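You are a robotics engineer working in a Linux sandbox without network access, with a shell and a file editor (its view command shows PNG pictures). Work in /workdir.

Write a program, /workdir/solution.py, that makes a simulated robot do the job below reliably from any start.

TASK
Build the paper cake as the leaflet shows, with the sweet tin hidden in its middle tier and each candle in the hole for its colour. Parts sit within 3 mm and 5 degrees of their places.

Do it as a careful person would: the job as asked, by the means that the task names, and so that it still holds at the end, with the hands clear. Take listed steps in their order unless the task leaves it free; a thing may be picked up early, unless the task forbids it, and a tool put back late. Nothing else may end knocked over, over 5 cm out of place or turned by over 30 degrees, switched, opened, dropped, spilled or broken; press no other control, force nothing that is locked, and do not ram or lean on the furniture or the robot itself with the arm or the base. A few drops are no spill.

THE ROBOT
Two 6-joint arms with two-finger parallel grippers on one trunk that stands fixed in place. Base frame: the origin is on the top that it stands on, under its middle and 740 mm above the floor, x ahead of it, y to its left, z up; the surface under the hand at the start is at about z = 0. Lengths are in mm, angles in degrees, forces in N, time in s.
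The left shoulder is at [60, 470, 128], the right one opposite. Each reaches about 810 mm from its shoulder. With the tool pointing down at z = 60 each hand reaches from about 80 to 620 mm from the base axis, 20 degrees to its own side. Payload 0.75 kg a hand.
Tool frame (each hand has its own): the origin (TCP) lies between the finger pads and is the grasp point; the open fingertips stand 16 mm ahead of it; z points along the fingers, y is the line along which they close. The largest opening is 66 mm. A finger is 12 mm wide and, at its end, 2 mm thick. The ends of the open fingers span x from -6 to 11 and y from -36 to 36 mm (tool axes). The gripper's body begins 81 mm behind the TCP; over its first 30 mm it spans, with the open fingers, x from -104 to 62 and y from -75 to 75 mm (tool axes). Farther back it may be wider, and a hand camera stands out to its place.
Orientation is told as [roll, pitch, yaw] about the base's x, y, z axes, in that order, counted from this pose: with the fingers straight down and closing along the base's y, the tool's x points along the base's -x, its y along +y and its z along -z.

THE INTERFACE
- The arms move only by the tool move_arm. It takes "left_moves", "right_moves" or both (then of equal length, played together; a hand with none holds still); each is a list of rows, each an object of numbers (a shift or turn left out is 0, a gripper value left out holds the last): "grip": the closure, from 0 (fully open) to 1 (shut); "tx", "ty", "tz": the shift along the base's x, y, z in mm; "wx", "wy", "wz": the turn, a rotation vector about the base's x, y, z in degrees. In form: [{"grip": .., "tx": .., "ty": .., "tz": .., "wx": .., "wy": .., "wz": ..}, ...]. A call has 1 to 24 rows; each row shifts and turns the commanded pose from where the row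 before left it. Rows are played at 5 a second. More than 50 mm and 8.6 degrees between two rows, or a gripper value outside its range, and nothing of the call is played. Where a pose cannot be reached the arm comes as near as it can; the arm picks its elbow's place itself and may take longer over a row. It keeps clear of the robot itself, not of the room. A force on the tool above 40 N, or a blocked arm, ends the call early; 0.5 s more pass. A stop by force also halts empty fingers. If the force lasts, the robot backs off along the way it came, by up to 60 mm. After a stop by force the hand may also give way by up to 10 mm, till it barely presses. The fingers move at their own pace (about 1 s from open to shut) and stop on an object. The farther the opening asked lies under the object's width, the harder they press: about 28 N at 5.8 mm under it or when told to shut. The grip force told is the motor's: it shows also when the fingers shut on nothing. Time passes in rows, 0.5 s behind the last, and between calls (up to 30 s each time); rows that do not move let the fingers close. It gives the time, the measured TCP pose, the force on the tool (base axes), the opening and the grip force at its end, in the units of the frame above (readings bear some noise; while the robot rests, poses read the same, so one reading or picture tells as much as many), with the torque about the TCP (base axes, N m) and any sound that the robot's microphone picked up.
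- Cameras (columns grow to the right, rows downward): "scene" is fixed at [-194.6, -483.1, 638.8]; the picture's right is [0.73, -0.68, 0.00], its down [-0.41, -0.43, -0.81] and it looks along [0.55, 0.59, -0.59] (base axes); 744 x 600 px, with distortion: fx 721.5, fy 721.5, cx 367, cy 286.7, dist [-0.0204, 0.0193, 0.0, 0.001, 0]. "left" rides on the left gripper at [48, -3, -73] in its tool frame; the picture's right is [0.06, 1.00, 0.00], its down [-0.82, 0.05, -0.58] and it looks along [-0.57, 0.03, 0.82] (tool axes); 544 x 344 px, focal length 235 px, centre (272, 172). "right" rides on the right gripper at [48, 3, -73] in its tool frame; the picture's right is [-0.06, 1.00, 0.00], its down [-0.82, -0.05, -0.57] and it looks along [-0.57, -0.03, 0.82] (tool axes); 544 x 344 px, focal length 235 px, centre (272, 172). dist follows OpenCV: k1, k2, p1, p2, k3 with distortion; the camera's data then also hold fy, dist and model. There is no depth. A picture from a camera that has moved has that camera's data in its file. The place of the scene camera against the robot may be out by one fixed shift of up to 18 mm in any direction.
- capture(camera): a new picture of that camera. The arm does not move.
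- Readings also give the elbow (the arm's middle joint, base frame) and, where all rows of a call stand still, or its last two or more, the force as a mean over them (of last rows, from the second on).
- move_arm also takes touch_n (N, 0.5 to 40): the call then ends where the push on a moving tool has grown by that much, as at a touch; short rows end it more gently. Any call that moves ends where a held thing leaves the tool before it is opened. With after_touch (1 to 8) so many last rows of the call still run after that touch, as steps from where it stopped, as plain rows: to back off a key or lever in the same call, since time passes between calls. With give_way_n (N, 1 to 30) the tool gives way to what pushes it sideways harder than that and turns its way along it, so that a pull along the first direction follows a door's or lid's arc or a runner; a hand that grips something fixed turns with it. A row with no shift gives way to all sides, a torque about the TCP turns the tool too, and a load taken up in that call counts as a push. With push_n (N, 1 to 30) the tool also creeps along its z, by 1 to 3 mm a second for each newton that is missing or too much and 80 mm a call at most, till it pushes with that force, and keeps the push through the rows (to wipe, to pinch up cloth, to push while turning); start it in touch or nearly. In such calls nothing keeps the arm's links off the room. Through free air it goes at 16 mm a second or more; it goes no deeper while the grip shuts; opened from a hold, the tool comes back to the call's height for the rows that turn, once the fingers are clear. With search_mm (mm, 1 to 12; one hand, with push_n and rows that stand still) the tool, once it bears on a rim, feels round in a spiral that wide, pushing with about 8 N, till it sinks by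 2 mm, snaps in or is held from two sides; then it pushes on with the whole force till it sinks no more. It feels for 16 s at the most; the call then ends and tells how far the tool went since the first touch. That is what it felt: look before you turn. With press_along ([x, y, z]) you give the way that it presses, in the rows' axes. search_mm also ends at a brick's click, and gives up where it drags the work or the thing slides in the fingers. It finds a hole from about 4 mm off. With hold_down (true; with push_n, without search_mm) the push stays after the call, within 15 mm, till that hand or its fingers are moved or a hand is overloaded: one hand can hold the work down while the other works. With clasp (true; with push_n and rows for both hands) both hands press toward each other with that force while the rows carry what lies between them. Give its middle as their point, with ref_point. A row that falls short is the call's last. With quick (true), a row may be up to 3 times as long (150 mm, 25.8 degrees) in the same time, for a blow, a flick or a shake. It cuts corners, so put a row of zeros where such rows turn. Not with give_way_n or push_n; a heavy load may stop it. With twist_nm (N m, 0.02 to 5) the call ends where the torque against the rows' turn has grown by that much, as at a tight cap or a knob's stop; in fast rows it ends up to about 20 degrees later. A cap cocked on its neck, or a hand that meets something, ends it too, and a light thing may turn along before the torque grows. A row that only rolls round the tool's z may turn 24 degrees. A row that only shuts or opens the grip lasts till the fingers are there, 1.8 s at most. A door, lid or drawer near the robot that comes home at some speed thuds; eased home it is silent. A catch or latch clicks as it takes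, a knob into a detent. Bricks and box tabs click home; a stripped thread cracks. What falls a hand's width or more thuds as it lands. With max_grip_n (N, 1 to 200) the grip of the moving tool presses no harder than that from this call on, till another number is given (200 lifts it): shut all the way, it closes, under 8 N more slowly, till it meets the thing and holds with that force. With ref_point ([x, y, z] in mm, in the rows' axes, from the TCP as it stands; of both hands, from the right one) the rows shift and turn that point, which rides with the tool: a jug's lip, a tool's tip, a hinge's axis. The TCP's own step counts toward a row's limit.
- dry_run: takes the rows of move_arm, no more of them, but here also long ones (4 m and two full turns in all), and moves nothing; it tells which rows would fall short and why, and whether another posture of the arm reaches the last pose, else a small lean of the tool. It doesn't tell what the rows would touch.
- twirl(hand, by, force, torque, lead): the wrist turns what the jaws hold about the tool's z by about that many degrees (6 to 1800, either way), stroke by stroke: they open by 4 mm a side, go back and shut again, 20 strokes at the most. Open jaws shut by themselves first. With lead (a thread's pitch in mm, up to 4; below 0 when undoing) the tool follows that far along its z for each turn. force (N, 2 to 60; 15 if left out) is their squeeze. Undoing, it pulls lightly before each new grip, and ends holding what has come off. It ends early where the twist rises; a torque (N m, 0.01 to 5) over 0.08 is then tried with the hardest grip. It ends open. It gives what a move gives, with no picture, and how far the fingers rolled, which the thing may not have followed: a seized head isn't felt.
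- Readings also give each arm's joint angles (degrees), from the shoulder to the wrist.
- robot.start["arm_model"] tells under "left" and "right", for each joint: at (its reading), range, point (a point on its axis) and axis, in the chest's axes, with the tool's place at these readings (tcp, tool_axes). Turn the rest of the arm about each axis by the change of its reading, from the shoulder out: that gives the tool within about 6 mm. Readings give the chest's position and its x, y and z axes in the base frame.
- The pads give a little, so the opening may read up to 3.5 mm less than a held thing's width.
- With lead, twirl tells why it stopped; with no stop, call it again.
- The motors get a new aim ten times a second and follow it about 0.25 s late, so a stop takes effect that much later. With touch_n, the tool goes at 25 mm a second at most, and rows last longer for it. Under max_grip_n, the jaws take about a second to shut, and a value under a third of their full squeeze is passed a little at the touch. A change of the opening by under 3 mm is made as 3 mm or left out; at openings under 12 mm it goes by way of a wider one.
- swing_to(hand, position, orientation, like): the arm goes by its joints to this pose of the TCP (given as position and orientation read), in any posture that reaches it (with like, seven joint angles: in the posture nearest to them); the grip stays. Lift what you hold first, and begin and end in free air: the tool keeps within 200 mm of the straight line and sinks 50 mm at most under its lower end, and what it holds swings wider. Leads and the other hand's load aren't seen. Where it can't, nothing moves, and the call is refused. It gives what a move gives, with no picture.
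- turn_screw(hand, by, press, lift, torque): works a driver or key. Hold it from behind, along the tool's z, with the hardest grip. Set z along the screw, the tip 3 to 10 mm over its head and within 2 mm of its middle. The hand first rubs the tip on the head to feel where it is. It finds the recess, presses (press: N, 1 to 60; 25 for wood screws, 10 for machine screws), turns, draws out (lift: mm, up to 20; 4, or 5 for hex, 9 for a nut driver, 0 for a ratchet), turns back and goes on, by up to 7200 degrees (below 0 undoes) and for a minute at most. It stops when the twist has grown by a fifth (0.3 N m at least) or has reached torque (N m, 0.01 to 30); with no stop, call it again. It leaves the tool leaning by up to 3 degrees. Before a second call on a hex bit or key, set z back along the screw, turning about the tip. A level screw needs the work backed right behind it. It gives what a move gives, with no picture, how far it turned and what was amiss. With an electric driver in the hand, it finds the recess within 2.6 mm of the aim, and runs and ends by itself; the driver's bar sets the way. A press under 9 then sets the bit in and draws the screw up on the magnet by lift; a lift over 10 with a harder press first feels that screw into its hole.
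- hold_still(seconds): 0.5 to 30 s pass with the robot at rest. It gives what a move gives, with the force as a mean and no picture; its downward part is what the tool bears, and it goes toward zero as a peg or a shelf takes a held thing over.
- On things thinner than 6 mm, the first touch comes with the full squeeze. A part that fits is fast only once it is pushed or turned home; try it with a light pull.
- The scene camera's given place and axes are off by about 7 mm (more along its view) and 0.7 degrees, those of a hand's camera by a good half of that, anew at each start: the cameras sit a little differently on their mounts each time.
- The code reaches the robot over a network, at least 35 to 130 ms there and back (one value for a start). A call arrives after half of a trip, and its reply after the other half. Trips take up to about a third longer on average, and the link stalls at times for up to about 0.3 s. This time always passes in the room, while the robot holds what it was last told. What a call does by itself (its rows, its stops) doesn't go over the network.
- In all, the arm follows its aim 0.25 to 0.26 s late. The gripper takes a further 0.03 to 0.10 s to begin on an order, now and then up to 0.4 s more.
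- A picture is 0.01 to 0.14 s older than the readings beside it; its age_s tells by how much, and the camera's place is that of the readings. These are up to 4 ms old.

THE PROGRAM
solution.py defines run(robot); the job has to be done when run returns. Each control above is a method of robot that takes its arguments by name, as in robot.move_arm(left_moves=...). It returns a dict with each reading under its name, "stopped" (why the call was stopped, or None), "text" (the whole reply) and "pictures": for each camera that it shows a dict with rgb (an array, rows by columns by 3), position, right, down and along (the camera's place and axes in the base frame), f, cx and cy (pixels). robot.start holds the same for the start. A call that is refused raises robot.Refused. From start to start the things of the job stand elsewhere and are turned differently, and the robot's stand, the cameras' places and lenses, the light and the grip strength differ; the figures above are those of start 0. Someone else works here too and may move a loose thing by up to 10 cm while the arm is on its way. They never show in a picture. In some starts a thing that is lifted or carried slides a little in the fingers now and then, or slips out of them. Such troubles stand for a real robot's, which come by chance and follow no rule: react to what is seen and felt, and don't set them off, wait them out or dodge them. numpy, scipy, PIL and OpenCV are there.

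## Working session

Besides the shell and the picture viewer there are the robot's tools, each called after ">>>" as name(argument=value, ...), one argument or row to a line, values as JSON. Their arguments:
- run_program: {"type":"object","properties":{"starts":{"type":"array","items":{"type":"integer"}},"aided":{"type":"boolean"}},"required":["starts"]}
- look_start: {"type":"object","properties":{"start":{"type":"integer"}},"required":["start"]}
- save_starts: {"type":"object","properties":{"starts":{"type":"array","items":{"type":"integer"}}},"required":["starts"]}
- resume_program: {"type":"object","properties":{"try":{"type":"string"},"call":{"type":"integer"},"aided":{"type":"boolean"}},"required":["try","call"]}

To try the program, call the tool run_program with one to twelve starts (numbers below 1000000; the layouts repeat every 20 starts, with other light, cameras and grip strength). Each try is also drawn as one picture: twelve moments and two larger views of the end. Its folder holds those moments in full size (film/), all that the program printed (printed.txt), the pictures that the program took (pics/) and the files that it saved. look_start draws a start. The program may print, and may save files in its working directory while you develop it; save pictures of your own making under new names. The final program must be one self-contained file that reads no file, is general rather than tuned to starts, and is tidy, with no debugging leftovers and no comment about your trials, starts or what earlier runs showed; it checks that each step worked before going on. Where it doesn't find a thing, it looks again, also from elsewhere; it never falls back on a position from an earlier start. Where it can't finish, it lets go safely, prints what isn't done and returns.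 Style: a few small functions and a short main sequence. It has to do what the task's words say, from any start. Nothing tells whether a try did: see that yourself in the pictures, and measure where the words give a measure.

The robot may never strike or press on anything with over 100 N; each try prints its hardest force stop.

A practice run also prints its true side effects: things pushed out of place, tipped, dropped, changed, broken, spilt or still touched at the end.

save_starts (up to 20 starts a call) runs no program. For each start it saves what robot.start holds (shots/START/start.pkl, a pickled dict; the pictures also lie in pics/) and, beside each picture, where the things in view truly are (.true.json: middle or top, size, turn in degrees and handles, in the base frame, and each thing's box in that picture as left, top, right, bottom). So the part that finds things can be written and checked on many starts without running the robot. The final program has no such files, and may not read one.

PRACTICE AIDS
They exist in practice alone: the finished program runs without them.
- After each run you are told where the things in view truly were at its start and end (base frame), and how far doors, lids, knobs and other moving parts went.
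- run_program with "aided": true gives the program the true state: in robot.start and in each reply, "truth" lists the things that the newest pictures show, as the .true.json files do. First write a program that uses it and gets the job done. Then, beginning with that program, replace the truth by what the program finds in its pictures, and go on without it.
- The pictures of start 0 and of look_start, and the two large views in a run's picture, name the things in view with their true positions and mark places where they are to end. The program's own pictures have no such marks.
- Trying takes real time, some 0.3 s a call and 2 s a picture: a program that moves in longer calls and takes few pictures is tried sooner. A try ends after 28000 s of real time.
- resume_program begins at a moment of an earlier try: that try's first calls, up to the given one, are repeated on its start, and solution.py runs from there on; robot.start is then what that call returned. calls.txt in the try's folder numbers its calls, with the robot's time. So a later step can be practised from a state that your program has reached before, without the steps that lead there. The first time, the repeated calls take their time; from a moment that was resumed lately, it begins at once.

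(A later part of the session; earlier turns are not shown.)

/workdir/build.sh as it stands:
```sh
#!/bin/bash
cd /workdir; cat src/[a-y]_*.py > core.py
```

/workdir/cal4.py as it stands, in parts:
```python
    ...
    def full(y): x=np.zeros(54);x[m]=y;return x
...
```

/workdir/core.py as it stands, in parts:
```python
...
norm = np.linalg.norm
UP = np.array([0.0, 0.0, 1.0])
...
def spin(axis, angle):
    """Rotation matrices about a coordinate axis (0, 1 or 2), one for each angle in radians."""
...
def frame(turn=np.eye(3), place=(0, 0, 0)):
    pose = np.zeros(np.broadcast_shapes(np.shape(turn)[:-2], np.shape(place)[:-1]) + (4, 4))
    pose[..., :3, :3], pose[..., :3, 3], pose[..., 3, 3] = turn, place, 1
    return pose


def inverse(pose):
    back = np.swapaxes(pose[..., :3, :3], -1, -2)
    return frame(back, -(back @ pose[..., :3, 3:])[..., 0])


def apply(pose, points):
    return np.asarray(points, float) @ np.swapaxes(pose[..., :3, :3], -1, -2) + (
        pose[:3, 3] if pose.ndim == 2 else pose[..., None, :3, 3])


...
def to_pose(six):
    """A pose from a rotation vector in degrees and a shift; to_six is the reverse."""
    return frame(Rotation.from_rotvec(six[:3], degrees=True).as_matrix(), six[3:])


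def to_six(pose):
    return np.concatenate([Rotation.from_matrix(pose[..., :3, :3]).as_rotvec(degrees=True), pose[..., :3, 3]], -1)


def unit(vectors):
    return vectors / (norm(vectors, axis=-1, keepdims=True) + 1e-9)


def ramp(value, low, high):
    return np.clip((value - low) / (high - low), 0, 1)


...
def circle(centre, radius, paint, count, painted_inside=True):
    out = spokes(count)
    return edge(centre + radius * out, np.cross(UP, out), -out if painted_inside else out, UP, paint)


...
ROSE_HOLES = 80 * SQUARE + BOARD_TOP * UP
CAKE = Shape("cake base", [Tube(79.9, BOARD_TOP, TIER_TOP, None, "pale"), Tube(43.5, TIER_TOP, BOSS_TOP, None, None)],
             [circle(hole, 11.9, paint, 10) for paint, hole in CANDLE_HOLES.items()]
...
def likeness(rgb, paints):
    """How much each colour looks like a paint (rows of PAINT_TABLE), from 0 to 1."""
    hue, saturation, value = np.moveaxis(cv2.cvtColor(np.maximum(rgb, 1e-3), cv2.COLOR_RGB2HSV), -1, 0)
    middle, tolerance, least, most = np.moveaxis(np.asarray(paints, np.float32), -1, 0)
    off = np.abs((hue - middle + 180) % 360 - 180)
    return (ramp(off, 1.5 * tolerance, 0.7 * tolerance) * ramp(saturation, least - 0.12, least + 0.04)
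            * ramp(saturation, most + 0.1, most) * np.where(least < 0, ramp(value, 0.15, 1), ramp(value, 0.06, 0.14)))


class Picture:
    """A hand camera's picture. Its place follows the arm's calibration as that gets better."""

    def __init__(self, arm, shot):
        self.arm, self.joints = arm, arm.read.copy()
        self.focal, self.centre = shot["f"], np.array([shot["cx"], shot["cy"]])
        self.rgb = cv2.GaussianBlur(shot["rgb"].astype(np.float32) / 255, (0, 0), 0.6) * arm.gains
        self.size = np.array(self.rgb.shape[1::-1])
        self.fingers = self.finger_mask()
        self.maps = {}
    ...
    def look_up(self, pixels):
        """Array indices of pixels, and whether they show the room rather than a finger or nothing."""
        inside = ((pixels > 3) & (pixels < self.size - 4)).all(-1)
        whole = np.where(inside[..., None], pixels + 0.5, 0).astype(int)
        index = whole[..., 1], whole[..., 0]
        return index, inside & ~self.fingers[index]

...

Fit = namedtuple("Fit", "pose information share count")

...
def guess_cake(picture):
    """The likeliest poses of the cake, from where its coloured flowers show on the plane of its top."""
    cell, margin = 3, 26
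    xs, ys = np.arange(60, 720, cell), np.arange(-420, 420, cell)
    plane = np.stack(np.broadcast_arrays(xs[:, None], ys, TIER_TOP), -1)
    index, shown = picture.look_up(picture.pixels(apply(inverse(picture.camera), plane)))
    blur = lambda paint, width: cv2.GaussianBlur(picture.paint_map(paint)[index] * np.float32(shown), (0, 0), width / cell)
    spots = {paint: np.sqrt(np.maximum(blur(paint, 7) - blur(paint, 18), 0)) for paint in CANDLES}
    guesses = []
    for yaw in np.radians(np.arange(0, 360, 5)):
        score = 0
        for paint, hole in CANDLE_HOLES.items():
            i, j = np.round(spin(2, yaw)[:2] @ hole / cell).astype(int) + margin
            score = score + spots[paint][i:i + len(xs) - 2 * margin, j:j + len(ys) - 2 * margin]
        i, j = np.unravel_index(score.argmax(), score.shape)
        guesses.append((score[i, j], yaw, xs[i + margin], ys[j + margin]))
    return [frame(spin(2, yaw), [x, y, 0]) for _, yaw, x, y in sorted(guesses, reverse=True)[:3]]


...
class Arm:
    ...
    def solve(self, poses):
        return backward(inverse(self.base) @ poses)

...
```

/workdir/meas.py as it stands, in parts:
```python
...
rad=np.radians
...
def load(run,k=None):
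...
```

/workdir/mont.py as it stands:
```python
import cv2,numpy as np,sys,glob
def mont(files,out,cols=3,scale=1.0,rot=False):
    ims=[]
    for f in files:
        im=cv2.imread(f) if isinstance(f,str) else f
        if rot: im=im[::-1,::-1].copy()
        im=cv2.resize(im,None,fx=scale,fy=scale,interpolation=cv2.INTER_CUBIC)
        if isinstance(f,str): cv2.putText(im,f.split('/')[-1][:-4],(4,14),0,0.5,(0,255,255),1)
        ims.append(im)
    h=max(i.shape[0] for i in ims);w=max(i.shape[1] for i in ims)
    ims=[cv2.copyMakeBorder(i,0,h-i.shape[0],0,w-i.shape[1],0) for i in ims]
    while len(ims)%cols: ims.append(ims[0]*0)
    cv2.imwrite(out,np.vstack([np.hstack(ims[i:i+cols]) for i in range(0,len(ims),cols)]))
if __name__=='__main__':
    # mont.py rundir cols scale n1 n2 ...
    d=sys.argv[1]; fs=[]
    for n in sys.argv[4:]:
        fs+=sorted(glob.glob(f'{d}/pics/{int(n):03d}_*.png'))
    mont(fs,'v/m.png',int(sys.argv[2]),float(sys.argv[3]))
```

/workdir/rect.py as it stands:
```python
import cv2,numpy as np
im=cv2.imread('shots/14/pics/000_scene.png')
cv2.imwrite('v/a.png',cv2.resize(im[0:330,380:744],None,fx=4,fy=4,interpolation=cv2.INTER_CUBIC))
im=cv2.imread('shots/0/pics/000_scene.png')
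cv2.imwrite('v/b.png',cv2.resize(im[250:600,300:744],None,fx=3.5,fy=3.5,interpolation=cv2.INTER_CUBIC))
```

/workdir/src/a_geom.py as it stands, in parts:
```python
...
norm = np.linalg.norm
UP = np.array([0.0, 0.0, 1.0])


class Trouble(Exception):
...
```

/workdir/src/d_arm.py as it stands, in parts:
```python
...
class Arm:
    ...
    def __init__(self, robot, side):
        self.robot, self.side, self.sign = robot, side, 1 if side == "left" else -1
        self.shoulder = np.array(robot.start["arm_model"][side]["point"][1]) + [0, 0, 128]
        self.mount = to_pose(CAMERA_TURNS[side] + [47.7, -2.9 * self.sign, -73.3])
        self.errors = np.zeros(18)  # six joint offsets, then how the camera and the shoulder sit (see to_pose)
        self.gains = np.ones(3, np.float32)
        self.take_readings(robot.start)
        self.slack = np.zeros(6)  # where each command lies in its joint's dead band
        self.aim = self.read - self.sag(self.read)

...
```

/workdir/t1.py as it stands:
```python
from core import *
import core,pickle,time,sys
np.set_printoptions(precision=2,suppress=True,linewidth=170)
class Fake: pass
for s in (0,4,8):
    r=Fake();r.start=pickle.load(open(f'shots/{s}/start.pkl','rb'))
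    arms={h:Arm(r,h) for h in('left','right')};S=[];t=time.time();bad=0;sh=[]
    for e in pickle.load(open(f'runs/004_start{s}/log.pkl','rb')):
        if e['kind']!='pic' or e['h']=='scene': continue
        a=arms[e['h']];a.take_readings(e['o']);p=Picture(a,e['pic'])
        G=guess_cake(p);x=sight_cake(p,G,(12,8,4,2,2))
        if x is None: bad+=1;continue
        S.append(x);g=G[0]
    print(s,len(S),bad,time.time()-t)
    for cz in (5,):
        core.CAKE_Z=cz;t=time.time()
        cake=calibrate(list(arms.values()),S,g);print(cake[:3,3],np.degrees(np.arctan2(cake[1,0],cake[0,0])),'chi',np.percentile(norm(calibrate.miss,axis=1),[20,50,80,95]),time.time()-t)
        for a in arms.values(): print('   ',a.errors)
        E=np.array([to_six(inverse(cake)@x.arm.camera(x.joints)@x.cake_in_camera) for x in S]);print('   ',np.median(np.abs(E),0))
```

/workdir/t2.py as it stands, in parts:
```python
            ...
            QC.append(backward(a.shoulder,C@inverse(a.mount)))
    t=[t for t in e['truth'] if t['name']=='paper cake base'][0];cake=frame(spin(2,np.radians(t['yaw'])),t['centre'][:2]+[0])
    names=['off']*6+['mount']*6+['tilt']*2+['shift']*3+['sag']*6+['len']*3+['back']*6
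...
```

View /workdir/v/m.png

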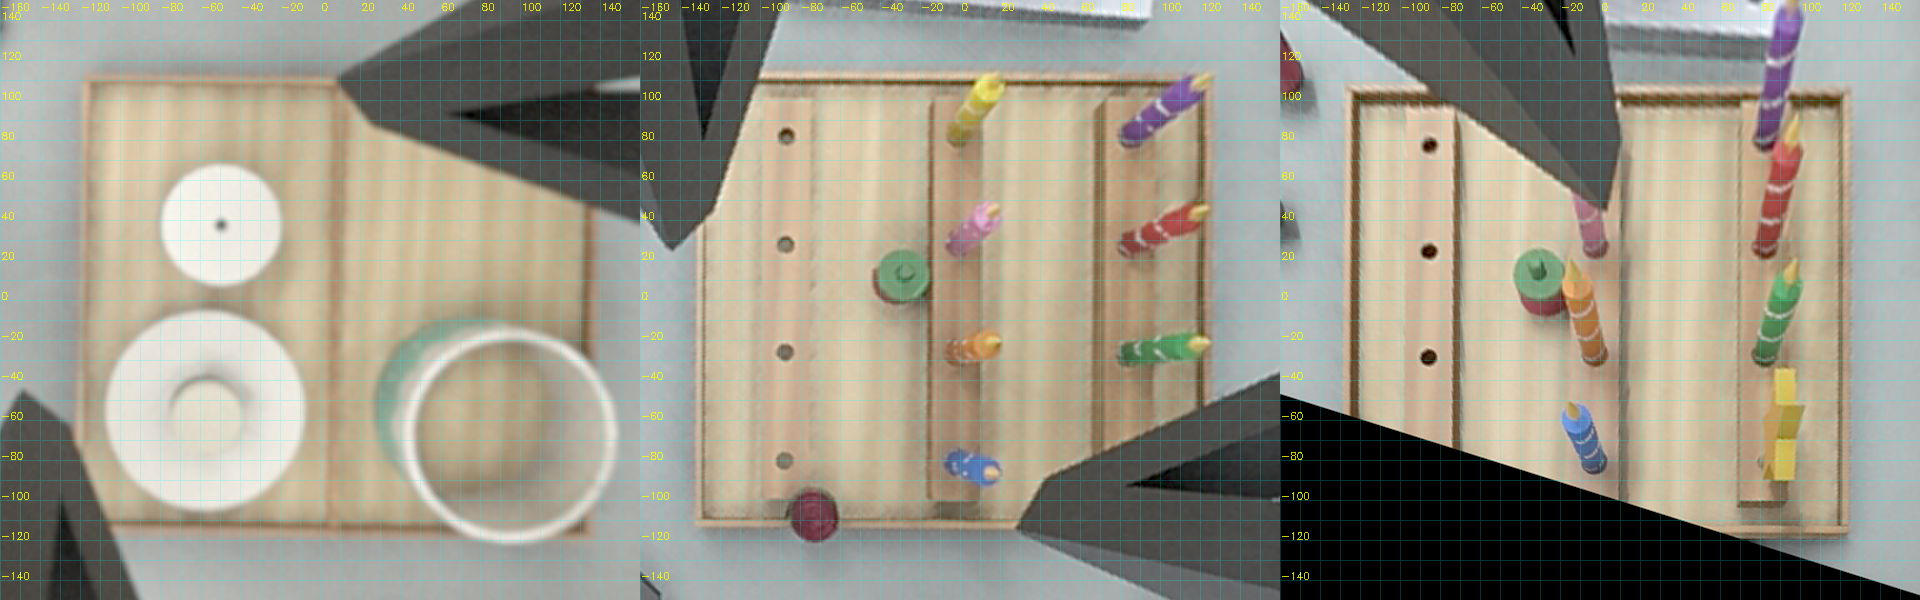

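```bash
cd /workdir && mkdir -p old && cp -r src old/src1 && cp core.py old/core1.py && mv an*.py cal[1-5].py rect.py t1.py t2.py poses1.pkl old/ && cat > src/b_parts.py <<'EOF'


# ---------------------------------------------------------------- what the things look like

# Paints as (hue, hue tolerance, least saturation, most saturation); pale ones count by their brightness.
PAINTS = {
    "red": (0, 11, 0.5, 1), "orange": (26, 8, 0.7, 1), "yellow": (52, 9, 0.55, 1), "green": (125, 25, 0.28, 1),
    "blue": (220, 18, 0.4, 1), "purple": (272, 18, 0.42, 1), "pink": (333, 13, 0.25, 0.62),
    "teal": (160, 22, 0.22, 1), "lilac": (272, 28, 0.17, 0.5), "gold": (42, 8, 0.7, 1),
    "crimson": (349, 13, 0.5, 1), "wood": (31, 13, 0.3, 0.75), "pale": (0, 360, -1, 0.24),
}
PAINT_TABLE = np.array(list(PAINTS.values()), float)
CANDLE_PAINTS = ("red", "orange", "yellow", "green", "blue", "purple", "pink")
SQUARE = np.array([[1, 1, 0], [-1, 1, 0], [-1, -1, 0], [1, -1, 0]], float)

Tube = namedtuple("Tube", "radius low high bore", defaults=[-1e3])
Block = namedtuple("Block", "middle half")
# edges: place, direction, way into the paint, normal, paint. skin: place, normal, area, paint.
Surface = namedtuple("Surface", "edges skin band", defaults=[np.zeros((0, 8)), None])


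def samples(paint, points, *columns):
    columns = [np.broadcast_to(column, (len(points), np.shape(column)[-1])) for column in columns]
    return np.hstack([points, *columns, np.full((len(points), 1), list(PAINTS).index(paint))])


def spokes(count):
    return spin(2, np.arange(count) * 2 * np.pi / count)[..., 0]


def ring(radius, centre, paint, inside=True, facing=UP):
    """A round edge with the paint inside or outside it."""
    out = spokes(int(np.clip(radius * 1.5, 12, 48)))
    return Surface(samples(paint, centre + radius * out, np.cross(UP, out), -out if inside else out, facing))


def filled(edges, area, halo=0):
    """A flat face within the edges; halo is the width of a border that has to look different."""
    points, middle, paint = edges[:, :3], edges[:, :3].mean(0), list(PAINTS)[int(edges[0, 12])]
    inner = np.vstack([middle + size * (points[first::step] - middle)
                       for size, first, step in ((0.92, 0, 2), (0.72, 1, 2), (0.4, 0, 3))])
    skin = [samples(paint, inner, edges[0, 9:12], [area / len(inner)])]
    if halo:
        skin.append(samples(paint, points - halo * edges[:, 6:9], edges[0, 9:12], [-0.6 * area / len(points)]))
    return Surface(edges, np.vstack(skin))


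def disc(radius, height, paint, facing=UP, halo=0):
    return filled(ring(radius, height * UP, paint, True, facing).edges, np.pi * radius ** 2, halo)


def face(corners, paint, count, halo=0):
    """A flat face whose corners run anticlockwise; count is the number of samples on each side."""
    following = np.roll(corners, -1, 0)
    area = np.cross(corners, following).sum(0) / 2
    steps = (np.arange(count)[:, None] + 0.5) / count
    return filled(np.vstack([samples(paint, a + steps * (b - a), unit(b - a), unit(np.cross(area, b - a)), unit(area))
                             for a, b in zip(corners, following)]), norm(area), halo)


def band(radius, low, high, paint, rims=(True, True)):
    """The side of a cylinder; rims tells whether its lower and upper ends show as edges."""
    out, few = spokes(int(np.clip(radius * 1.5, 16, 48))), spokes(int(np.clip(radius, 8, 20)))
    edges = [samples(paint, radius * out + height * UP, np.cross(UP, out), inward, out)[:len(out) * shows]
             for height, inward, shows in zip((low, high), (UP, -UP), rims)]
    heights = np.linspace(low, high, int((high - low) / 7) + 3)[1:-1]
    area = 2 * np.pi * radius * (high - low) / len(few) / len(heights)
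    skin = [samples(paint, radius * few + height * UP, few, [area]) for height in heights]
    return Surface(np.vstack(edges), np.vstack(skin), (radius, low, high, paint))


class Shape:
    """Solids for room and sight, painted surfaces for the cameras, and the tilts (degrees) it can rest at."""

    def __init__(self, name, solids, surfaces=(), tilts=(0,)):
        self.name, self.solids, self.tilts = name, solids, tilts
        self.edges = np.vstack([surface.edges for surface in surfaces] + [np.zeros((0, 13))])
        self.skin = np.vstack([surface.skin for surface in surfaces] + [np.zeros((0, 8))])
        self.bands = [surface.band for surface in surfaces if surface.band]
        self.hull = np.vstack([solid.middle + solid.half * np.array(list(itertools.product((-1, 0, 1), repeat=3)))
                               if isinstance(solid, Block) else
                               np.vstack([solid.radius * spokes(int(4 + solid.radius / 3)) + height * UP
                                          for height in (solid.low, (solid.low + solid.high) / 2, solid.high)])
                               for solid in solids])
        self.middle = (self.hull.min(0) + self.hull.max(0)) / 2 * UP
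        self.size = norm(self.hull - self.middle, axis=1).max()

    def distance(self, points):
        """How far points in its own frame lie outside it; negative inside."""
        nearest, radial = np.inf, np.hypot(points[..., 0], points[..., 1])
        for solid in self.solids:
            if isinstance(solid, Block):
                past = np.moveaxis(np.abs(points - solid.middle) - solid.half, -1, 0)
            else:
                past = np.array([np.maximum(radial - solid.radius, solid.bore - radial),
                                 np.maximum(solid.low - points[..., 2], points[..., 2] - solid.high)])
            nearest = np.minimum(nearest, np.sqrt((np.maximum(past, 0) ** 2).sum(0)) + np.minimum(past.max(0), 0))
        return nearest

    def outline(self, eye):
        """The edges that face an eye, with the side contours of the cylinders."""
        edges = [self.edges[(unit(eye - self.edges[:, :3]) * self.edges[:, 9:12]).sum(1) > 0.15]]
        for radius, low, high, paint in self.bands:
            if norm(eye[:2]) > 1.5 * radius and high - low > 4:
                heights = np.linspace(low, high, int((high - low) / 3) + 4)[1:-1, None]
                for side in (1, -1):
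                    out = spin(2, np.arctan2(eye[1], eye[0]) + side * np.arccos(radius / norm(eye[:2])))[:, 0]
                    edges.append(samples(paint, radius * out + heights * UP, UP, -out, out))
        return np.vstack(edges)


def tray(name, inner_parts):
    rims = [Block((0, y, 9), (126, 2.5, 9)) for y in (-109, 109)] + [Block((x, 0, 9), (2.5, 111, 9)) for x in (-124, 124)]
    return Shape(name, [Block((0, 0, 4), (126, 111, 4))] + rims + inner_parts,
                 [face(SQUARE * [126, 111, 0] + 17 * UP, "wood", 20, halo=10)])


def star():
    corners = np.array([(10.5 if k % 2 else 24) * way for k, way in enumerate(spokes(10)[:, [1, 2, 0]])]) + 50 * UP
    front, back = corners + [0, 4, 0], corners - [0, 4, 0]
    rim = [face(np.array([front[k], front[k - 1], back[k - 1], back[k]]), "gold", 2) for k in range(10)]
    return Shape("star", [Tube(3, 0, 40), Block((0, 0, 52), (23, 4, 22))],
                 [face(front, "gold", 4), face(back[::-1], "gold", 4), band(2.9, 0, 32, "wood", (True, False))] + rim,
                 (0, 90))


BOARD_TOP, TIER_TOP, BOSS_TOP = 12.0, 60.2, 68.0
CANDLE_HOLES = {paint: spin(2, np.radians(210 - 40 * k)) @ [66, 0, TIER_TOP] for k, paint in enumerate(CANDLE_PAINTS)}
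ROSE_HOLES = 80 * SQUARE + BOARD_TOP * UP
CAKE = Shape("cake base", [Block((0, 0, 6), (100, 100, 6)), Tube(80, BOARD_TOP, TIER_TOP), Tube(43.5, TIER_TOP, BOSS_TOP)],
             [ring(79.9, TIER_TOP * UP, "pale"), face(100.2 * SQUARE + BOARD_TOP * UP, "pale", 14)]
             + [ring(radius, hole, paint, radius > 10) for paint, hole in CANDLE_HOLES.items() for radius in (11.9, 6.0)]
             + [ring(3.9, hole, "pale", False) for hole in ROSE_HOLES])
TIN = Shape("sweet tin", [Tube(22, 0, 18)],
            [band(22, 0, 18, "red"), Surface(ring(22, 18 * UP, "red").edges, disc(22, 18, "red").skin[:16]),
             disc(22, 0, "red", -UP)], (0, 90, 180))
DRUM = Shape("drum", [Tube(47, 0, 42, 44)],
             [band(47, 2.5, 25, "teal", (True, False)), ring(47, 42 * UP, "pale"), ring(44, 42 * UP, "pale", False)],
             (0, 90, 180))
LID = Shape("lid", [Tube(43.5, 0, 6), Tube(49, 6, 9.5), Tube(17, 9.5, 24.5)],
            [disc(49, 9.5, "pale", halo=6), ring(17, 24.5 * UP, "pale")], (0, 20))
TOP_TIER = Shape("top tier", [Tube(27, 0, 38)],
                 [band(27, 2.5, 23, "lilac", (True, False)), disc(27, 38, "pale"), ring(3.4, 38 * UP, "pale", False)],
                 (0, 90, 180))
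STAR = star()
CANDLES = {paint: Shape(paint + " candle", [Tube(5.9, 0, 62), Tube(2.5, 62, 76)],
                        [band(5.9, 0, 62, paint), disc(5.9, 62, paint), disc(5.9, 0, paint, -UP)], (0, 90))
           for paint in CANDLE_PAINTS}
ROSE = Shape("rose", [Tube(3.3, 0, 6.5), Tube(13.2, 6.5, 8), Tube(12, 8, 22)],
             [band(12, 8, 21.5, "crimson"), disc(12, 22, "crimson"), band(13.2, 6.5, 8, "green"),
              disc(13.2, 6.5, "green", -UP), Surface(band(3.3, 0, 6.5, "green", (True, False)).edges, band=(3.3, 0, 6.5, "green"))],
             (0, 35, 65, 95, 135, 180))
PARTS_TRAY = tray("parts tray", [Block((0, 0, 9), (3, 111, 9))])
RACK_TRAY = tray("rack tray", [Block((x, 0, 11), (12, 100, 11)) for x in (-85, 0, 85)])
LEAFLET = Shape("leaflet", [Block((-30, 0, 150), (30, 210, 150))],
                [face((SQUARE * [210, 148.5, 0] + [0, 150, 0])[:, [2, 0, 1]], "pale", 20, halo=15)], (30,))
TRUNK = Shape("trunk", [Tube(70, 0, 100), Tube(45, 100, 800)])


class Thing:
    """A shape and where it is: in the room, or riding on a hand or on the cake."""

    def __init__(self, shape, pose=None):
        self.shape, self.carrier, self.local = shape, None, pose

    @property
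    def pose(self):
        return self.local if self.carrier is None else self.carrier.pose @ self.local

    def put(self, pose, carrier=None):
        self.carrier, self.local = carrier, pose if carrier is None else inverse(carrier.pose) @ pose

    @property
    def middle(self):
        return apply(self.pose, self.shape.middle)


def distance(things, points, most):
    """How far each point is from the nearest of the things, up to most."""
    gaps = np.full(points.shape[:-1], float(most))
    for thing in things:
        offset = points - thing.middle
        near = np.einsum("...i,...i", offset, offset) < (thing.shape.size + most) ** 2
        if near.any():
            gaps[near] = np.minimum(gaps[near], thing.shape.distance(apply(inverse(thing.pose), points[near])))
    return gaps


def hidden(things, points, eyes, start=1.5):
    """Whether the things stand between each point and its eye."""
    ray = eyes - points
    reach = np.minimum(start + np.cumsum(np.minimum(np.arange(40), 8.0)), norm(ray, axis=-1, keepdims=True))
    return distance(things, points[..., None, :] + reach[..., None] * unit(ray)[..., None, :], 0).min(-1) < -0.1
EOF
cat > src/c_vision.py <<'EOF'


# ---------------------------------------------------------------- seeing

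def likeness(rgb, paints):
    """How much each colour looks like a paint (rows of PAINT_TABLE), from 0 to 1."""
    hue, saturation, value = np.moveaxis(cv2.cvtColor(np.maximum(rgb, 1e-3), cv2.COLOR_RGB2HSV), -1, 0)
    middle, tolerance, least, most = np.moveaxis(np.asarray(paints, np.float32), -1, 0)
    off = np.abs((hue - middle + 180) % 360 - 180)
    return (ramp(off, 1.5 * tolerance, 0.7 * tolerance) * ramp(saturation, least - 0.12, least + 0.04)
            * ramp(saturation, most + 0.1, most) * np.where(least < 0, ramp(value, 0.15, 1), ramp(value, 0.04, 0.1)))


# A finger's sections in the tool frame: z, least and most x, inner and outer y from half the opening.
FINGER = np.array([[16, -5, 5, 0, 2], [0, -11, 11, 1, 10], [-20, -21, 18, 4, 19], [-45, -32, 27, 7, 26]])


class Picture:
    """A hand camera's picture. Its place follows the arm's calibration as that gets better."""

    def __init__(self, arm, shot):
        self.arm, self.joints = arm, arm.read.copy()
        self.focal, self.centre = shot["f"], np.array([shot["cx"], shot["cy"]])
        self.rgb = cv2.GaussianBlur(shot["rgb"].astype(np.float32) / 255, (0, 0), 0.6) * arm.gains
        self.size = np.array(self.rgb.shape[1::-1])
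        self.fingers = self.finger_mask()
        self.maps = {}

    def finger_mask(self):
        mask = np.zeros(self.rgb.shape[:2], np.uint8)
        for side in (1, -1):
            corners = [[x, side * (self.arm.opening / 2 + y), row[0]] for row in FINGER for x in row[1:3] for y in row[3:]]
            pixels = self.pixels(apply(inverse(self.camera) @ self.arm.pose, corners))
            cv2.fillConvexPoly(mask, cv2.convexHull(pixels.astype(np.int32)), 1)
        return cv2.dilate(mask, np.ones((5, 5), np.uint8)) > 0

    @property
    def camera(self):
        return self.arm.camera(self.joints)

    def pixels(self, seen):
        return seen[..., :2] / np.maximum(seen[..., 2:], 1) * self.focal + self.centre

    def look_up(self, pixels):
        """Array indices of pixels, and whether they show the room rather than a finger or nothing."""
        inside = ((pixels > 3) & (pixels < self.size - 4)).all(-1)
        whole = np.where(inside[..., None], pixels + 0.5, 0).astype(int)
        index = whole[..., 1], whole[..., 0]
        return index, inside & ~self.fingers[index]

    def painted(self, points, paint):
        """The likeness to a paint where points show, and whether they show."""
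        if paint not in self.maps:
            self.maps[paint] = (255 * likeness(self.rgb, PAINTS[paint])).astype(np.uint8)
        index, shown = self.look_up(self.pixels(apply(inverse(self.camera), points)))
        return self.maps[paint][index] * shown / np.float32(255), shown

    def match(self, thing, reach, others):
        """Seeks a thing's edges near their places. Rows: point, plane it has to lie in (scaled to pixels), found."""
        camera, pose = self.camera, thing.pose
        edges = thing.shape.outline(apply(inverse(pose), camera[:3, 3]))
        to_camera = inverse(camera) @ pose
        seen = apply(to_camera, edges[:, :3])
        keep = self.look_up(self.pixels(seen))[1] & (seen[:, 2] > 30)
        keep[keep] = ~hidden(others, apply(pose, edges[keep, :3]), camera[:3, 3])
        edges, seen = edges[keep], seen[keep]
        if not len(edges):
            return np.zeros((0, 8))
        start = self.pixels(seen)
        along, inward = (self.pixels(seen + 0.1 * edges[:, k:k + 3] @ to_camera[:3, :3].T) - start for k in (3, 6))
        out = unit(along)[:, ::-1] * [1, -1]
        out *= -np.sign((out * inward).sum(1, keepdims=True))
        found, good = self.step_edges(start, out, edges[:, 12].astype(int), reach)
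        plane = np.c_[out * self.focal, -((found - self.centre) * out).sum(1)] / seen[:, 2:] @ camera[:3, :3].T
        return np.c_[apply(pose, edges[:, :3]), plane, plane @ camera[:3, 3], good]

    def step_edges(self, start, out, paints, reach):
        """Where each paint ends on a line through start, to a fraction of a pixel, and whether it does."""
        steps = np.arange(-reach - 2.5, reach + 2.6, 0.5)
        line = (start[:, None] + steps[:, None] * out[:, None]).astype(np.float32)
        colours = cv2.remap(self.rgb, line[..., 0], line[..., 1], cv2.INTER_CUBIC, borderMode=cv2.BORDER_REPLICATE)
        painted = likeness(colours, PAINT_TABLE[paints, None])
        contrast = norm(colours[:, 5:-3] - colours[:, 3:-5], axis=2)
        inner, outer, steps = painted[:, :-8], painted[:, 8:], steps[4:-4]
        peak = (contrast[:, 1:-1] >= contrast[:, :-2]) & (contrast[:, 1:-1] >= contrast[:, 2:])
        score = (contrast * np.maximum(inner - 0.75 * outer, 0) * np.exp(-0.5 * (steps / reach) ** 2))[:, 1:-1] * peak
        row, best = np.arange(len(start)), score.argmax(1) + 1
        before, top, after = (contrast[row, best + k] for k in (-1, 0, 1))
        offset = steps[best] + 0.25 * np.clip((after - before) / np.maximum(2 * top - before - after, 1e-5), -1, 1)
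        found = start + offset[:, None] * out
        return found, (score.max(1) > 0.003) & (top > 0.02) & (inner[row, best] > 0.25) & self.look_up(found)[1]


Fit = namedtuple("Fit", "pose information share count")


def fit(thing, pictures, room, doubt, reaches=(6, 3, 2), axes=None):
    """Lays the edges of a thing, and of what rides on it, onto the pictures.

    doubt tells how far it may be out: three turns and three shifts in the frame axes (its own if left out).
    """
    given, prior = thing.local, 1 / np.square(doubt)
    origin, first = thing.pose if axes is None else axes, thing.pose
    group = [thing] + [other for other in room if other.carrier is thing]
    others = [other for other in set(room) | {thing} if other.shape is not STAR or thing.shape is not STAR]
    change = np.eye(4)
    for reach in reaches:
        thing.put(origin @ change @ inverse(origin) @ first, thing.carrier)
        rows = np.vstack([picture.match(member, reach, others) for picture in pictures for member in group])
        points, planes, levels = np.split(rows[rows[:, 7] > 0, :7], [3, 6], axis=1)
        points = apply(inverse(origin @ change), points)
        for scale in np.maximum(reach * np.array([0.5, 0.3, 0.2, 0.2]), 0.4):
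            miss = (apply(origin @ change, points) * planes).sum(1) - levels[:, 0]
            local = planes @ (origin @ change)[:3, :3]
            slope = np.c_[np.radians(np.cross(points, local)), local]
            weighted = slope.T / (1 + (miss / scale) ** 2) / 0.5 ** 2
            information = weighted @ slope
            pull = weighted @ miss + prior * to_six(change)
            change = change @ to_pose(-np.linalg.solve(information + np.diag(prior), pull))
    thing.local = given
    count = int((np.abs(miss) < 0.9).sum())
    return Fit(origin @ change @ inverse(origin) @ first, information, count / max(len(rows), 1), count)


def cover(shape, poses, pictures):
    """How well the shape's painted skin covers that paint in the pictures, for each pose: at best about 1."""
    skin, total = shape.skin, 0
    points, normals = apply(poses, skin[:, :3]), skin[:, 3:6] @ np.swapaxes(poses[:, :3, :3], 1, 2)
    for picture in pictures:
        weights = np.maximum((unit(picture.camera[:3, 3] - points) * normals).sum(-1), 0) * skin[:, 6]
        for paint in set(skin[:, 7]):
            own = skin[:, 7] == paint
            painted, shown = picture.painted(points[:, own], list(PAINTS)[int(paint)])
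            total = total + ((painted - 0.4) * shown * weights[:, own]).sum(1)
    return total / (0.15 * np.maximum(skin[:, 6], 0).sum() * len(pictures))


def guess_cake(picture):
    """The likeliest poses of the cake, from where its coloured flowers show on the plane of its top."""
    cell, margin = 3, 26
    xs, ys = np.arange(60, 720, cell), np.arange(-420, 420, cell)
    plane = np.stack(np.broadcast_arrays(xs[:, None], ys, TIER_TOP), -1)
    spots = {}
    for paint in CANDLE_PAINTS:
        narrow, wide = (cv2.GaussianBlur(picture.painted(plane, paint)[0], (0, 0), width / cell) for width in (7, 18))
        spots[paint] = np.sqrt(np.maximum(narrow - wide, 0))
    guesses = []
    for yaw in np.radians(np.arange(0, 360, 5)):
        score = 0
        for paint, hole in CANDLE_HOLES.items():
            i, j = np.round(spin(2, yaw)[:2] @ hole / cell).astype(int) + margin
            score = score + spots[paint][i:i + len(xs) - 2 * margin, j:j + len(ys) - 2 * margin]
        i, j = np.unravel_index(score.argmax(), score.shape)
        guesses.append((score[i, j], yaw, xs[i + margin], ys[j + margin]))
    return [frame(spin(2, yaw), [x, y, 0]) for _, yaw, x, y in sorted(guesses, reverse=True)[:3]]
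EOF
./build.sh; cat >> meas.py <<'EOF'
NAMES={'sweet tin':TIN,'middle tier drum':DRUM,'tier lid':LID,'top tier':TOP_TIER,'star topper':STAR,'paper rose':ROSE,**{p+' paper candle':s for p,s in CANDLES.items()}}
def truth(d,k):
    T=[]
    src=json.load(open(f'/workdir/shots/{k%20}/pics/000_scene.true.json'))['things']+[t for e in d['log'] for t in (e['truth'] or [])]
    for t in src:
        if not any(u['name']==t['name'] and (t['name']!='paper rose' or norm(np.subtract(u['centre'],t['centre']))<5) for u in T): T.append(t)
    return T
def true_things(d,k):
    T=truth(d,k);c=[t for t in T if t['name']=='paper cake base'][0];G=d['cake']@inverse(frame(spin(2,rad(c['yaw'])),c['centre'][:2]+[0]))
    G=frame(place=d['cake'][:3,3]-(c['centre'][:2]+[0]))
    out=[]
    for t in T:
        if t['name'] in NAMES:
            th=Thing(NAMES[t['name']],G@frame(spin(2,rad(t['yaw'])),t['centre'][:2]+[t['foot_top_z'][0]]));th.t=t;th.c=apply(G,t['centre']);out.append(th)
    return out
def draw(p,things,scale=1,mask=False):
    im=cv2.resize((255*np.clip(p.rgb[...,::-1],0,1)**.8).astype(np.uint8),None,fx=scale,fy=scale,interpolation=cv2.INTER_CUBIC)
    if mask:
        cs,_=cv2.findContours(cv2.resize(p.fingers.astype(np.uint8),None,fx=scale,fy=scale,interpolation=0),cv2.RETR_LIST,1);cv2.drawContours(im,cs,-1,(0,255,255),1)
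    for th in things:
        e=th.shape.outline(apply(inverse(th.pose),p.camera[:3,3]));w=apply(th.pose,e[:,:3]);w=w[~hidden([t for t in things if t.shape is not STAR],w,p.camera[:3,3])]
        for x,y in (p.pixels(apply(inverse(p.camera),w))+.5)*scale:
            if 0<=x<im.shape[1] and 0<=y<im.shape[0]: cv2.circle(im,(int(x),int(y)),1 if scale>1 else 0,(255,255,0),-1)
    return im[::-1,::-1].copy()
import json
EOF
cat > t3.py <<'EOF'
from meas import *
d,A,P=load('runs/005_start0')
mont([draw(P[i],[],1,True) for i in (20,24,31,36,42,48)],'v/m.png',3,1)
# colour statistics
import collections
st=collections.defaultdict(list)
for k in range(10):
    d,A,P=load(f'runs/006_start{k}');TT=true_things(d,k);cake=Thing(CAKE,d['cake'])
    for side in A:
        w=[]
        for p in P:
            if p.arm.side==side and p.e['tag']=='tour':
                pts=apply(cake.pose,np.vstack([50*spokes(24)+60*UP]));idx,ok=p.look_up(p.pixels(apply(inverse(p.camera),pts)));w+=list(p.rgb[idx][ok])
        w=np.median(w,0);print(k,side,w,w/w.mean(),end=' | ')
    print()
EOF
python t3.py
```

```text
0 left [0.85 0.84 0.79] [1.03 1.01 0.96] | 0 right [0.88 0.86 0.79] [1.04 1.02 0.94] | 
1 left [0.85 0.83 0.76] [1.05 1.02 0.94] | 1 right [0.93 0.89 0.83] [1.05 1.01 0.94] | 
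2 left [0.85 0.8  0.72] [1.08 1.02 0.91] | 2 right [0.89 0.86 0.79] [1.05 1.01 0.94] | 
3 left [0.76 0.74 0.69] [1.05 1.01 0.94] | 3 right [0.88 0.84 0.78] [1.05 1.01 0.93] | 
4 left [0.87 0.83 0.76] [1.06 1.01 0.93] | 4 right [0.92 0.88 0.81] [1.06 1.01 0.93] | 
5 left [0.82 0.78 0.72] [1.06 1.01 0.93] | 5 right [0.92 0.87 0.8 ] [1.07 1.01 0.93] | 
6 left [0.78 0.79 0.74] [1.01 1.02 0.96] | 6 right [0.78 0.75 0.68] [1.06 1.02 0.92] | 
7 left [0.71 0.7  0.64] [1.04 1.02 0.95] | 7 right [0.83 0.86 0.82] [1.   1.02 0.98] | 
8 left [0.81 0.79 0.75] [1.03 1.01 0.96] | 8 right [0.8  0.78 0.72] [1.05 1.01 0.94] | 
9 left [0.81 0.78 0.72] [1.05 1.02 0.94] | 9 right [0.91 0.91 0.87] [1.01 1.01 0.97] | 
```

View /workdir/v/m.png

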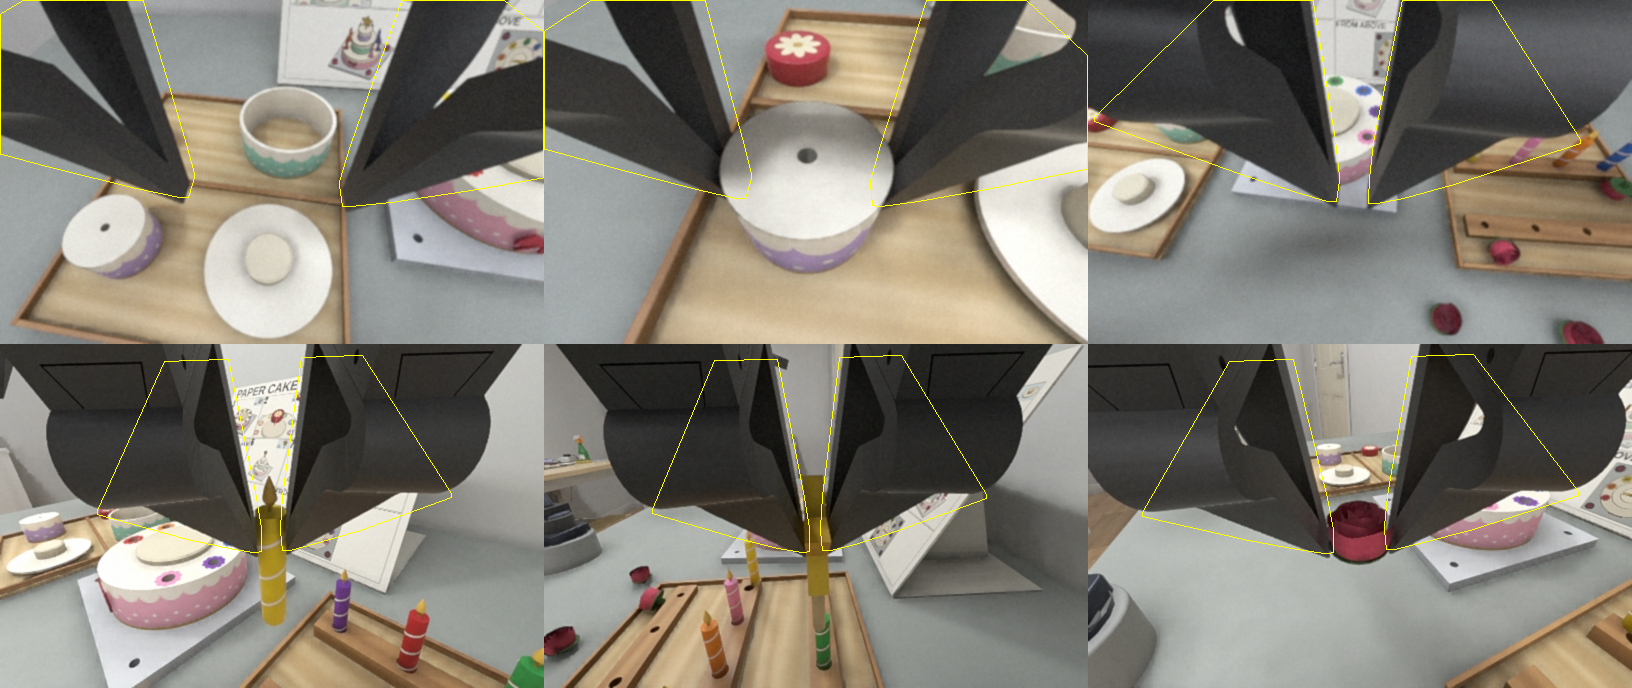

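```bash
cd /workdir && python - <<'EOF'
import re
s=open('src/c_vision.py').read()
s=s.replace(", 0.6) * arm.gains",", 0.6)").replace("[-45, -32, 27, 7, 26]])","[-45, -32, 27, 7, 26],\n                   [-58, -28, 27, 7, 29]])")
s+='''

def likely_places(shape, pictures, others, count):
    """Where on the table the pictures agree in showing the shape's paints."""
    cell, width = 4, max(7.0, 0.45 * np.ptp(shape.hull[:, 0]))
    xs, ys = np.arange(20, 700, cell), np.arange(-640, 640, cell)
    paints = [list(PAINTS)[int(paint)] for paint in set(shape.skin[:, 7])]
    places = []
    for height in {4 + shape.middle[2], 12}:
        plane = np.stack(np.broadcast_arrays(xs[:, None], ys, height), -1)
        votes, views = 0, 1
        for picture in pictures:
            nearness = np.minimum(300 / norm(plane - picture.camera[:3, 3], axis=-1), 1.5) ** 2
            painted, shown = zip(*(picture.painted(plane, paint) for paint in paints))
            votes, views = votes + np.max(painted, 0) * nearness, views + shown[0] * nearness
        votes = np.where(distance(others, plane, 1) > 0, votes / views, 0)
        narrow, wide = (cv2.GaussianBlur(votes, (0, 0), size * width / cell) for size in (1, 2.5))
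        peaks = (narrow - wide >= cv2.dilate(narrow - wide, np.ones((9, 9)))) & (narrow - wide > 0.004)
        places += zip((narrow - wide)[peaks], map(tuple, plane[peaks]))
    kept = []
    for _, place in sorted(places, reverse=True):
        if all(norm(np.subtract(place, other)[:2]) > 1.5 * width for other in kept):
            kept.append(place)
    return np.array(kept[:count])


def resting(shape, values):
    """Poses from rows of the middle's x and y, the support's height, yaw and tilt (degrees)."""
    turn = spin(2, np.radians(values[:, 3])) @ spin(0, np.radians(values[:, 4]))
    return frame(turn, np.c_[values[:, :2] - (turn @ shape.middle)[:, :2],
                             values[:, 2] - (turn[:, 2] @ shape.hull.T).min(1)])


def evolve(shape, place, pictures, spread):
    """The resting pose near a place that covers the paint best, and how well."""
    loose = len(shape.tilts) > 1
    values = np.c_[RANDOM.normal(place[:2], spread, (300, 2)), RANDOM.choice([0, 8], 300) * loose,
                   RANDOM.uniform(0, 360, 300), RANDOM.choice(shape.tilts, 300)]
    for size in 0.72 ** np.arange(8):
        scores = cover(shape, resting(shape, values), pictures)
        best = values[np.argsort(-scores)[:10]]
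        steps = size * np.array([spread, spread, 6 * loose, 35, 14 * loose]) * RANDOM.normal(size=(110, 5))
        values = np.vstack([best, np.repeat(best, 11, 0) + steps * (RANDOM.random((110, 5)) < 0.6)])
        values[:, 2] = np.clip(values[:, 2], -3, 24)
    return resting(shape, best[:1])[0], scores.max()


def showing(point, pictures, others, count=5):
    """The nearest pictures with a clear view of a point."""
    clear = [picture for picture in pictures if picture.painted(point, "pale")[1]
             and not hidden(others, point, picture.camera[:3, 3], 12)]
    return sorted(clear, key=lambda picture: norm(picture.camera[:3, 3] - point))[:count]


def recognise(shape, pictures, room, places=None, spread=None):
    """Things of this shape that the pictures show and the room does not yet hold, the surest first."""
    others = [other for other in room if other.shape not in TRAYS]
    found = []
    for place in likely_places(shape, pictures, others, 7) if places is None else places:
        views = showing(place, pictures, others)
        if len(views) < 2:
            continue
        pose, covered = evolve(shape, place, views, spread or 3 + 0.2 * shape.size)
        thing = Thing(shape, pose)
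        if covered > 0.2 and distance(others, thing.middle[None], 9)[0] > 4:
            doubt = [5, 5, 10, 5, 5, 5] if len(shape.tilts) > 1 else [0.3, 0.3, 5, 10, 10, 2]
            fitted = fit(thing, views, room, doubt, (8, 4, 2), frame(place=thing.middle))
            found.append((fitted.share * min(covered, 1), Thing(shape, fitted.pose), covered, fitted, len(views)))
    return sorted(found, key=lambda entry: -entry[0])
'''
open('src/c_vision.py','w').write(s)
s=open('src/d_arm.py').read()
s=s.replace("        self.gains = np.ones(3, np.float32)\n","")
open('src/d_arm.py','w').write(s)
s=open('src/a_geom.py').read()
s=s.replace("UP = np.array([0.0, 0.0, 1.0])\n","UP = np.array([0.0, 0.0, 1.0])\nRANDOM = np.random.default_rng(1)\n")
open('src/a_geom.py','w').write(s)
s=open('src/b_parts.py').read()
a=s.index('LEAFLET =');b=s.index('TRUNK =')
s=s[:a]+'''TRAYS = PARTS_TRAY, RACK_TRAY
LEAFLET = Shape("leaflet", [Block((0, 1, 151), (210, 1, 150))],
                [face((SQUARE * [210, 148.5, 0] + [0, 152, 0])[:, [0, 2, 1]], "pale", 20, halo=15)], (-30,))
'''+s[b:]
s=s.replace("Block((0, 1, 151), (210, 1, 150))","Block((0, 6, 151), (210, 6, 150))")
open('src/b_parts.py','w').write(s)
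EOF
./build.sh; cat > t5.py <<'EOF'
from meas import *
import time
ims=[]
for k in map(int,sys.argv[1:]):
    d,A,P=load(f'runs/006_start{k}');TT=true_things(d,k);cake=Thing(CAKE,d['cake']);room=[cake,Thing(TRUNK,np.eye(4))]
    S=[p for p in P if p.e['tag']=='survey'];t0=time.time()
    f=recognise(LEAFLET,S,room,[np.r_[600,cake.middle[1]+y,130] for y in(-60,60)],30);print(k,'leaflet',[(round(e[2],2),round(e[3].share,2),e[4],e[1].pose[:3,3].round(0),np.degrees(np.arctan2(*e[1].pose[1::-1,0])).round(0)) for e in f]);room.append(f[0][1])
    f=recognise(PARTS_TRAY,S,room);print(' trays',[(round(e[2],2),round(e[3].share,2),e[4],e[1].pose[:3,3].round(0),np.degrees(np.arctan2(*e[1].pose[1::-1,0])).round(0)) for e in f]);room+=[e[1] for e in f[:2]]
    for sh in [DRUM,TOP_TIER,LID,TIN,STAR,*CANDLES.values(),ROSE]:
        f=recognise(sh,S,room);o=''
        for e in f[:(5 if sh is ROSE else 2)]:
            t=min([t for t in TT if t.shape is sh],key=lambda t:norm(t.c-e[1].middle));err=e[1].middle-t.c
            o+=f" [{e[2]:.2f} {e[3].share:.2f} n{e[4]} "+(f"{err.round(0)} t{np.degrees(np.arccos(e[1].pose[2,2])):.0f}/{t.t['tilt']}]" if norm(err)<25 else f"FALSE]")
        print('  ',sh.name,o);room+=[e[1] for e in f[:(4 if sh is ROSE else 1)]]
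    print(time.time()-t0);ims+=[draw(S[i],room[2:]) for i in (3,9,11)]
mont(ims,'v/m.png',3,1)
EOF
python t5.py 9 0 2>&1 | sed 's/np.float64//g;s/array//g'
```

```text
9 leaflet [((1.01), 0.96, 5, ([502., -40.,   2.]), (-89.0)), ((1.06), 0.94, 5, ([502., -40.,   2.]), (-90.0))]
 trays [((2.66), 0.59, 5, ([ 312., -277.,   -1.]), (-2.0)), ((1.99), 0.5, 5, ([325., 273.,   2.]), (174.0))]
   drum 
   top tier  [1.08 0.66 n3 [2. 1. 0.] t1/0] [0.45 0.22 n4 FALSE]
   lid  [2.67 0.80 n4 [2. 1. 0.] t1/0] [0.44 0.13 n3 FALSE]
   sweet tin 
   star  [0.26 0.50 n4 [-3. -0. -2.] t0/0]
   red candle  [0.30 0.61 n5 [-3. -1. 13.] t1/0] [0.27 0.41 n2 FALSE]
   orange candle 
   yellow candle 
   green candle  [0.20 0.67 n5 [-3. -0. -0.] t0/0]
   blue candle 
   purple candle 
   pink candle 
   rose  [0.71 0.42 n2 [-0.  6.  0.] t60/0] [0.60 0.40 n2 [1. 4. 1.] t57/0] [0.34 0.34 n3 FALSE]
7.962176322937012
0 leaflet [((1.03), 0.94, 5, ([536.,  56.,   3.]), (-91.0)), ((1.14), 0.91, 5, ([536.,  56.,   3.]), (-91.0))]
 trays [((3.17), 0.72, 5, ([ 355., -225.,    1.]), (-1.0)), ((1.65), 0.45, 5, ([356., 306.,   3.]), (-5.0))]
   drum 
   top tier  [0.71 0.29 n5 FALSE] [0.43 0.22 n4 FALSE]
   lid  [0.63 0.15 n3 FALSE] [0.61 0.13 n4 FALSE]
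   sweet tin  [0.23 0.38 n4 [-4.  0.  2.] t167/0]
   star  [0.79 0.62 n5 [ 2.  1. -0.] t1/0]
   red candle  [0.31 0.58 n5 [ 1.  1. 12.] t2/0] [0.24 0.31 n4 FALSE]
   orange candle  [0.24 0.78 n5 [ 2.  0. -0.] t0/0] [0.23 0.78 n5 [ 2.  0. -0.] t1/0]
   yellow candle 
   green candle 
   blue candle 
   purple candle 
   pink candle 
   rose  [0.62 0.40 n4 [ 2. -2. -1.] t71/64] [0.56 0.35 n4 [-4. -3.  3.] t75/0] [0.58 0.32 n3 FALSE] [0.26 0.55 n5 [2. 0. 1.] t178/180]
8.042320966720581
```

```bash
cd /workdir && cat > t3.py <<'EOF'
from meas import *
import collections
st=collections.defaultdict(list)
for k in range(10):
    d,A,P=load(f'runs/006_start{k}');TT=true_things(d,k);cake=Thing(CAKE,d['cake']);room=TT+[cake]
    for th in TT:
        if th.t['tilt']==180 and th.shape is ROSE: th.local=frame(spin(0,np.pi),th.c+[0,0,12.2])
        elif th.t['tilt']: continue
        for p in P:
            if norm(p.camera[:3,3]-th.middle)>400: continue
            f=fit(th,[p],room,[.1,.1,.1,4,4,1],(8,4,2))
            if f.count<12 or f.share<.5: continue
            sk=th.shape.skin;w=apply(f.pose,sk[:,:3]);n=sk[:,3:6]@f.pose[:3,:3].T;idx,ok=p.look_up(p.pixels(apply(inverse(p.camera),w)))
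            ok&=((unit(p.camera[:3,3]-w)*n).sum(1)>.45)&(sk[:,6]>0)&~hidden([t for t in room if t is not th],w,p.camera[:3,3])
            hsv=cv2.cvtColor(p.rgb,cv2.COLOR_RGB2HSV)[idx]
            for pt in set(sk[:,7]):
                m=ok&(sk[:,7]==pt)
                if m.sum()>3:
                    name=list(PAINTS)[int(pt)];h=hsv[m];h[:,0]=(h[:,0]-PAINTS[name][0]+180)%360-180+PAINTS[name][0];st[th.shape.name,name].append(np.median(h,0))
for key,v in st.items():
    v=np.array(v);print(key,len(v),*[np.percentile(v[:,i],[2,50,98]) for i in range(3)])
d,A,P=load('runs/006_start0');TT=true_things(d,0)
mont([draw(P[i],TT) for i in (19,20,21,22,27,28)],'v/m.png',3,1)
EOF
python t3.py
```

```text
('drum', 'teal') 66 [108.8  138.6  152.66] [0.22 0.25 0.29] [0.31 0.41 0.5 ]
('sweet tin', 'red') 35 [-4.31 -2.7   5.36] [0.6  0.68 0.72] [0.46 0.6  0.7 ]
('lid', 'pale') 109 [35.83 44.54 74.17] [0.04 0.09 0.15] [0.69 0.87 1.  ]
('top tier', 'pale') 26 [37.73 47.71 83.47] [0.04 0.06 0.14] [0.75 0.92 1.  ]
('star', 'gold') 41 [36.17 39.56 43.87] [0.75 0.81 0.89] [0.45 0.54 0.67]
('star', 'wood') 18 [28.58 30.43 33.09] [0.52 0.56 0.66] [0.36 0.42 0.54]
('red candle', 'red') 73 [ 2.47  7.39 32.37] [0.54 0.7  0.79] [0.38 0.53 0.67]
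('orange candle', 'orange') 58 [23.33 26.41 34.73] [0.57 0.74 0.83] [0.48 0.64 0.79]
('yellow candle', 'yellow') 77 [40.31 45.28 50.85] [0.6  0.73 0.85] [0.46 0.62 0.8 ]
('green candle', 'green') 54 [ 37.79 100.88 120.86] [0.41 0.54 0.62] [0.31 0.42 0.55]
('blue candle', 'blue') 29 [222.86 237.25 393.92] [0.29 0.42 0.61] [0.4  0.51 0.63]
('purple candle', 'purple') 30 [270.06 279.99 293.08] [0.38 0.52 0.58] [0.32 0.45 0.53]
('rose', 'crimson') 45 [349.8  354.09 361.13] [0.52 0.64 0.71] [0.18 0.23 0.33]
('rose', 'green') 18 [ 21.49 107.87 134.35] [0.09 0.36 0.39] [0.21 0.39 0.49]
('pink candle', 'pink') 17 [334.2  346.36 395.83] [0.34 0.41 0.45] [0.57 0.71 0.8 ]
('top tier', 'lilac') 1 [322.58 322.58 322.58] [0.21 0.21 0.21] [0.42 0.42 0.42]
```

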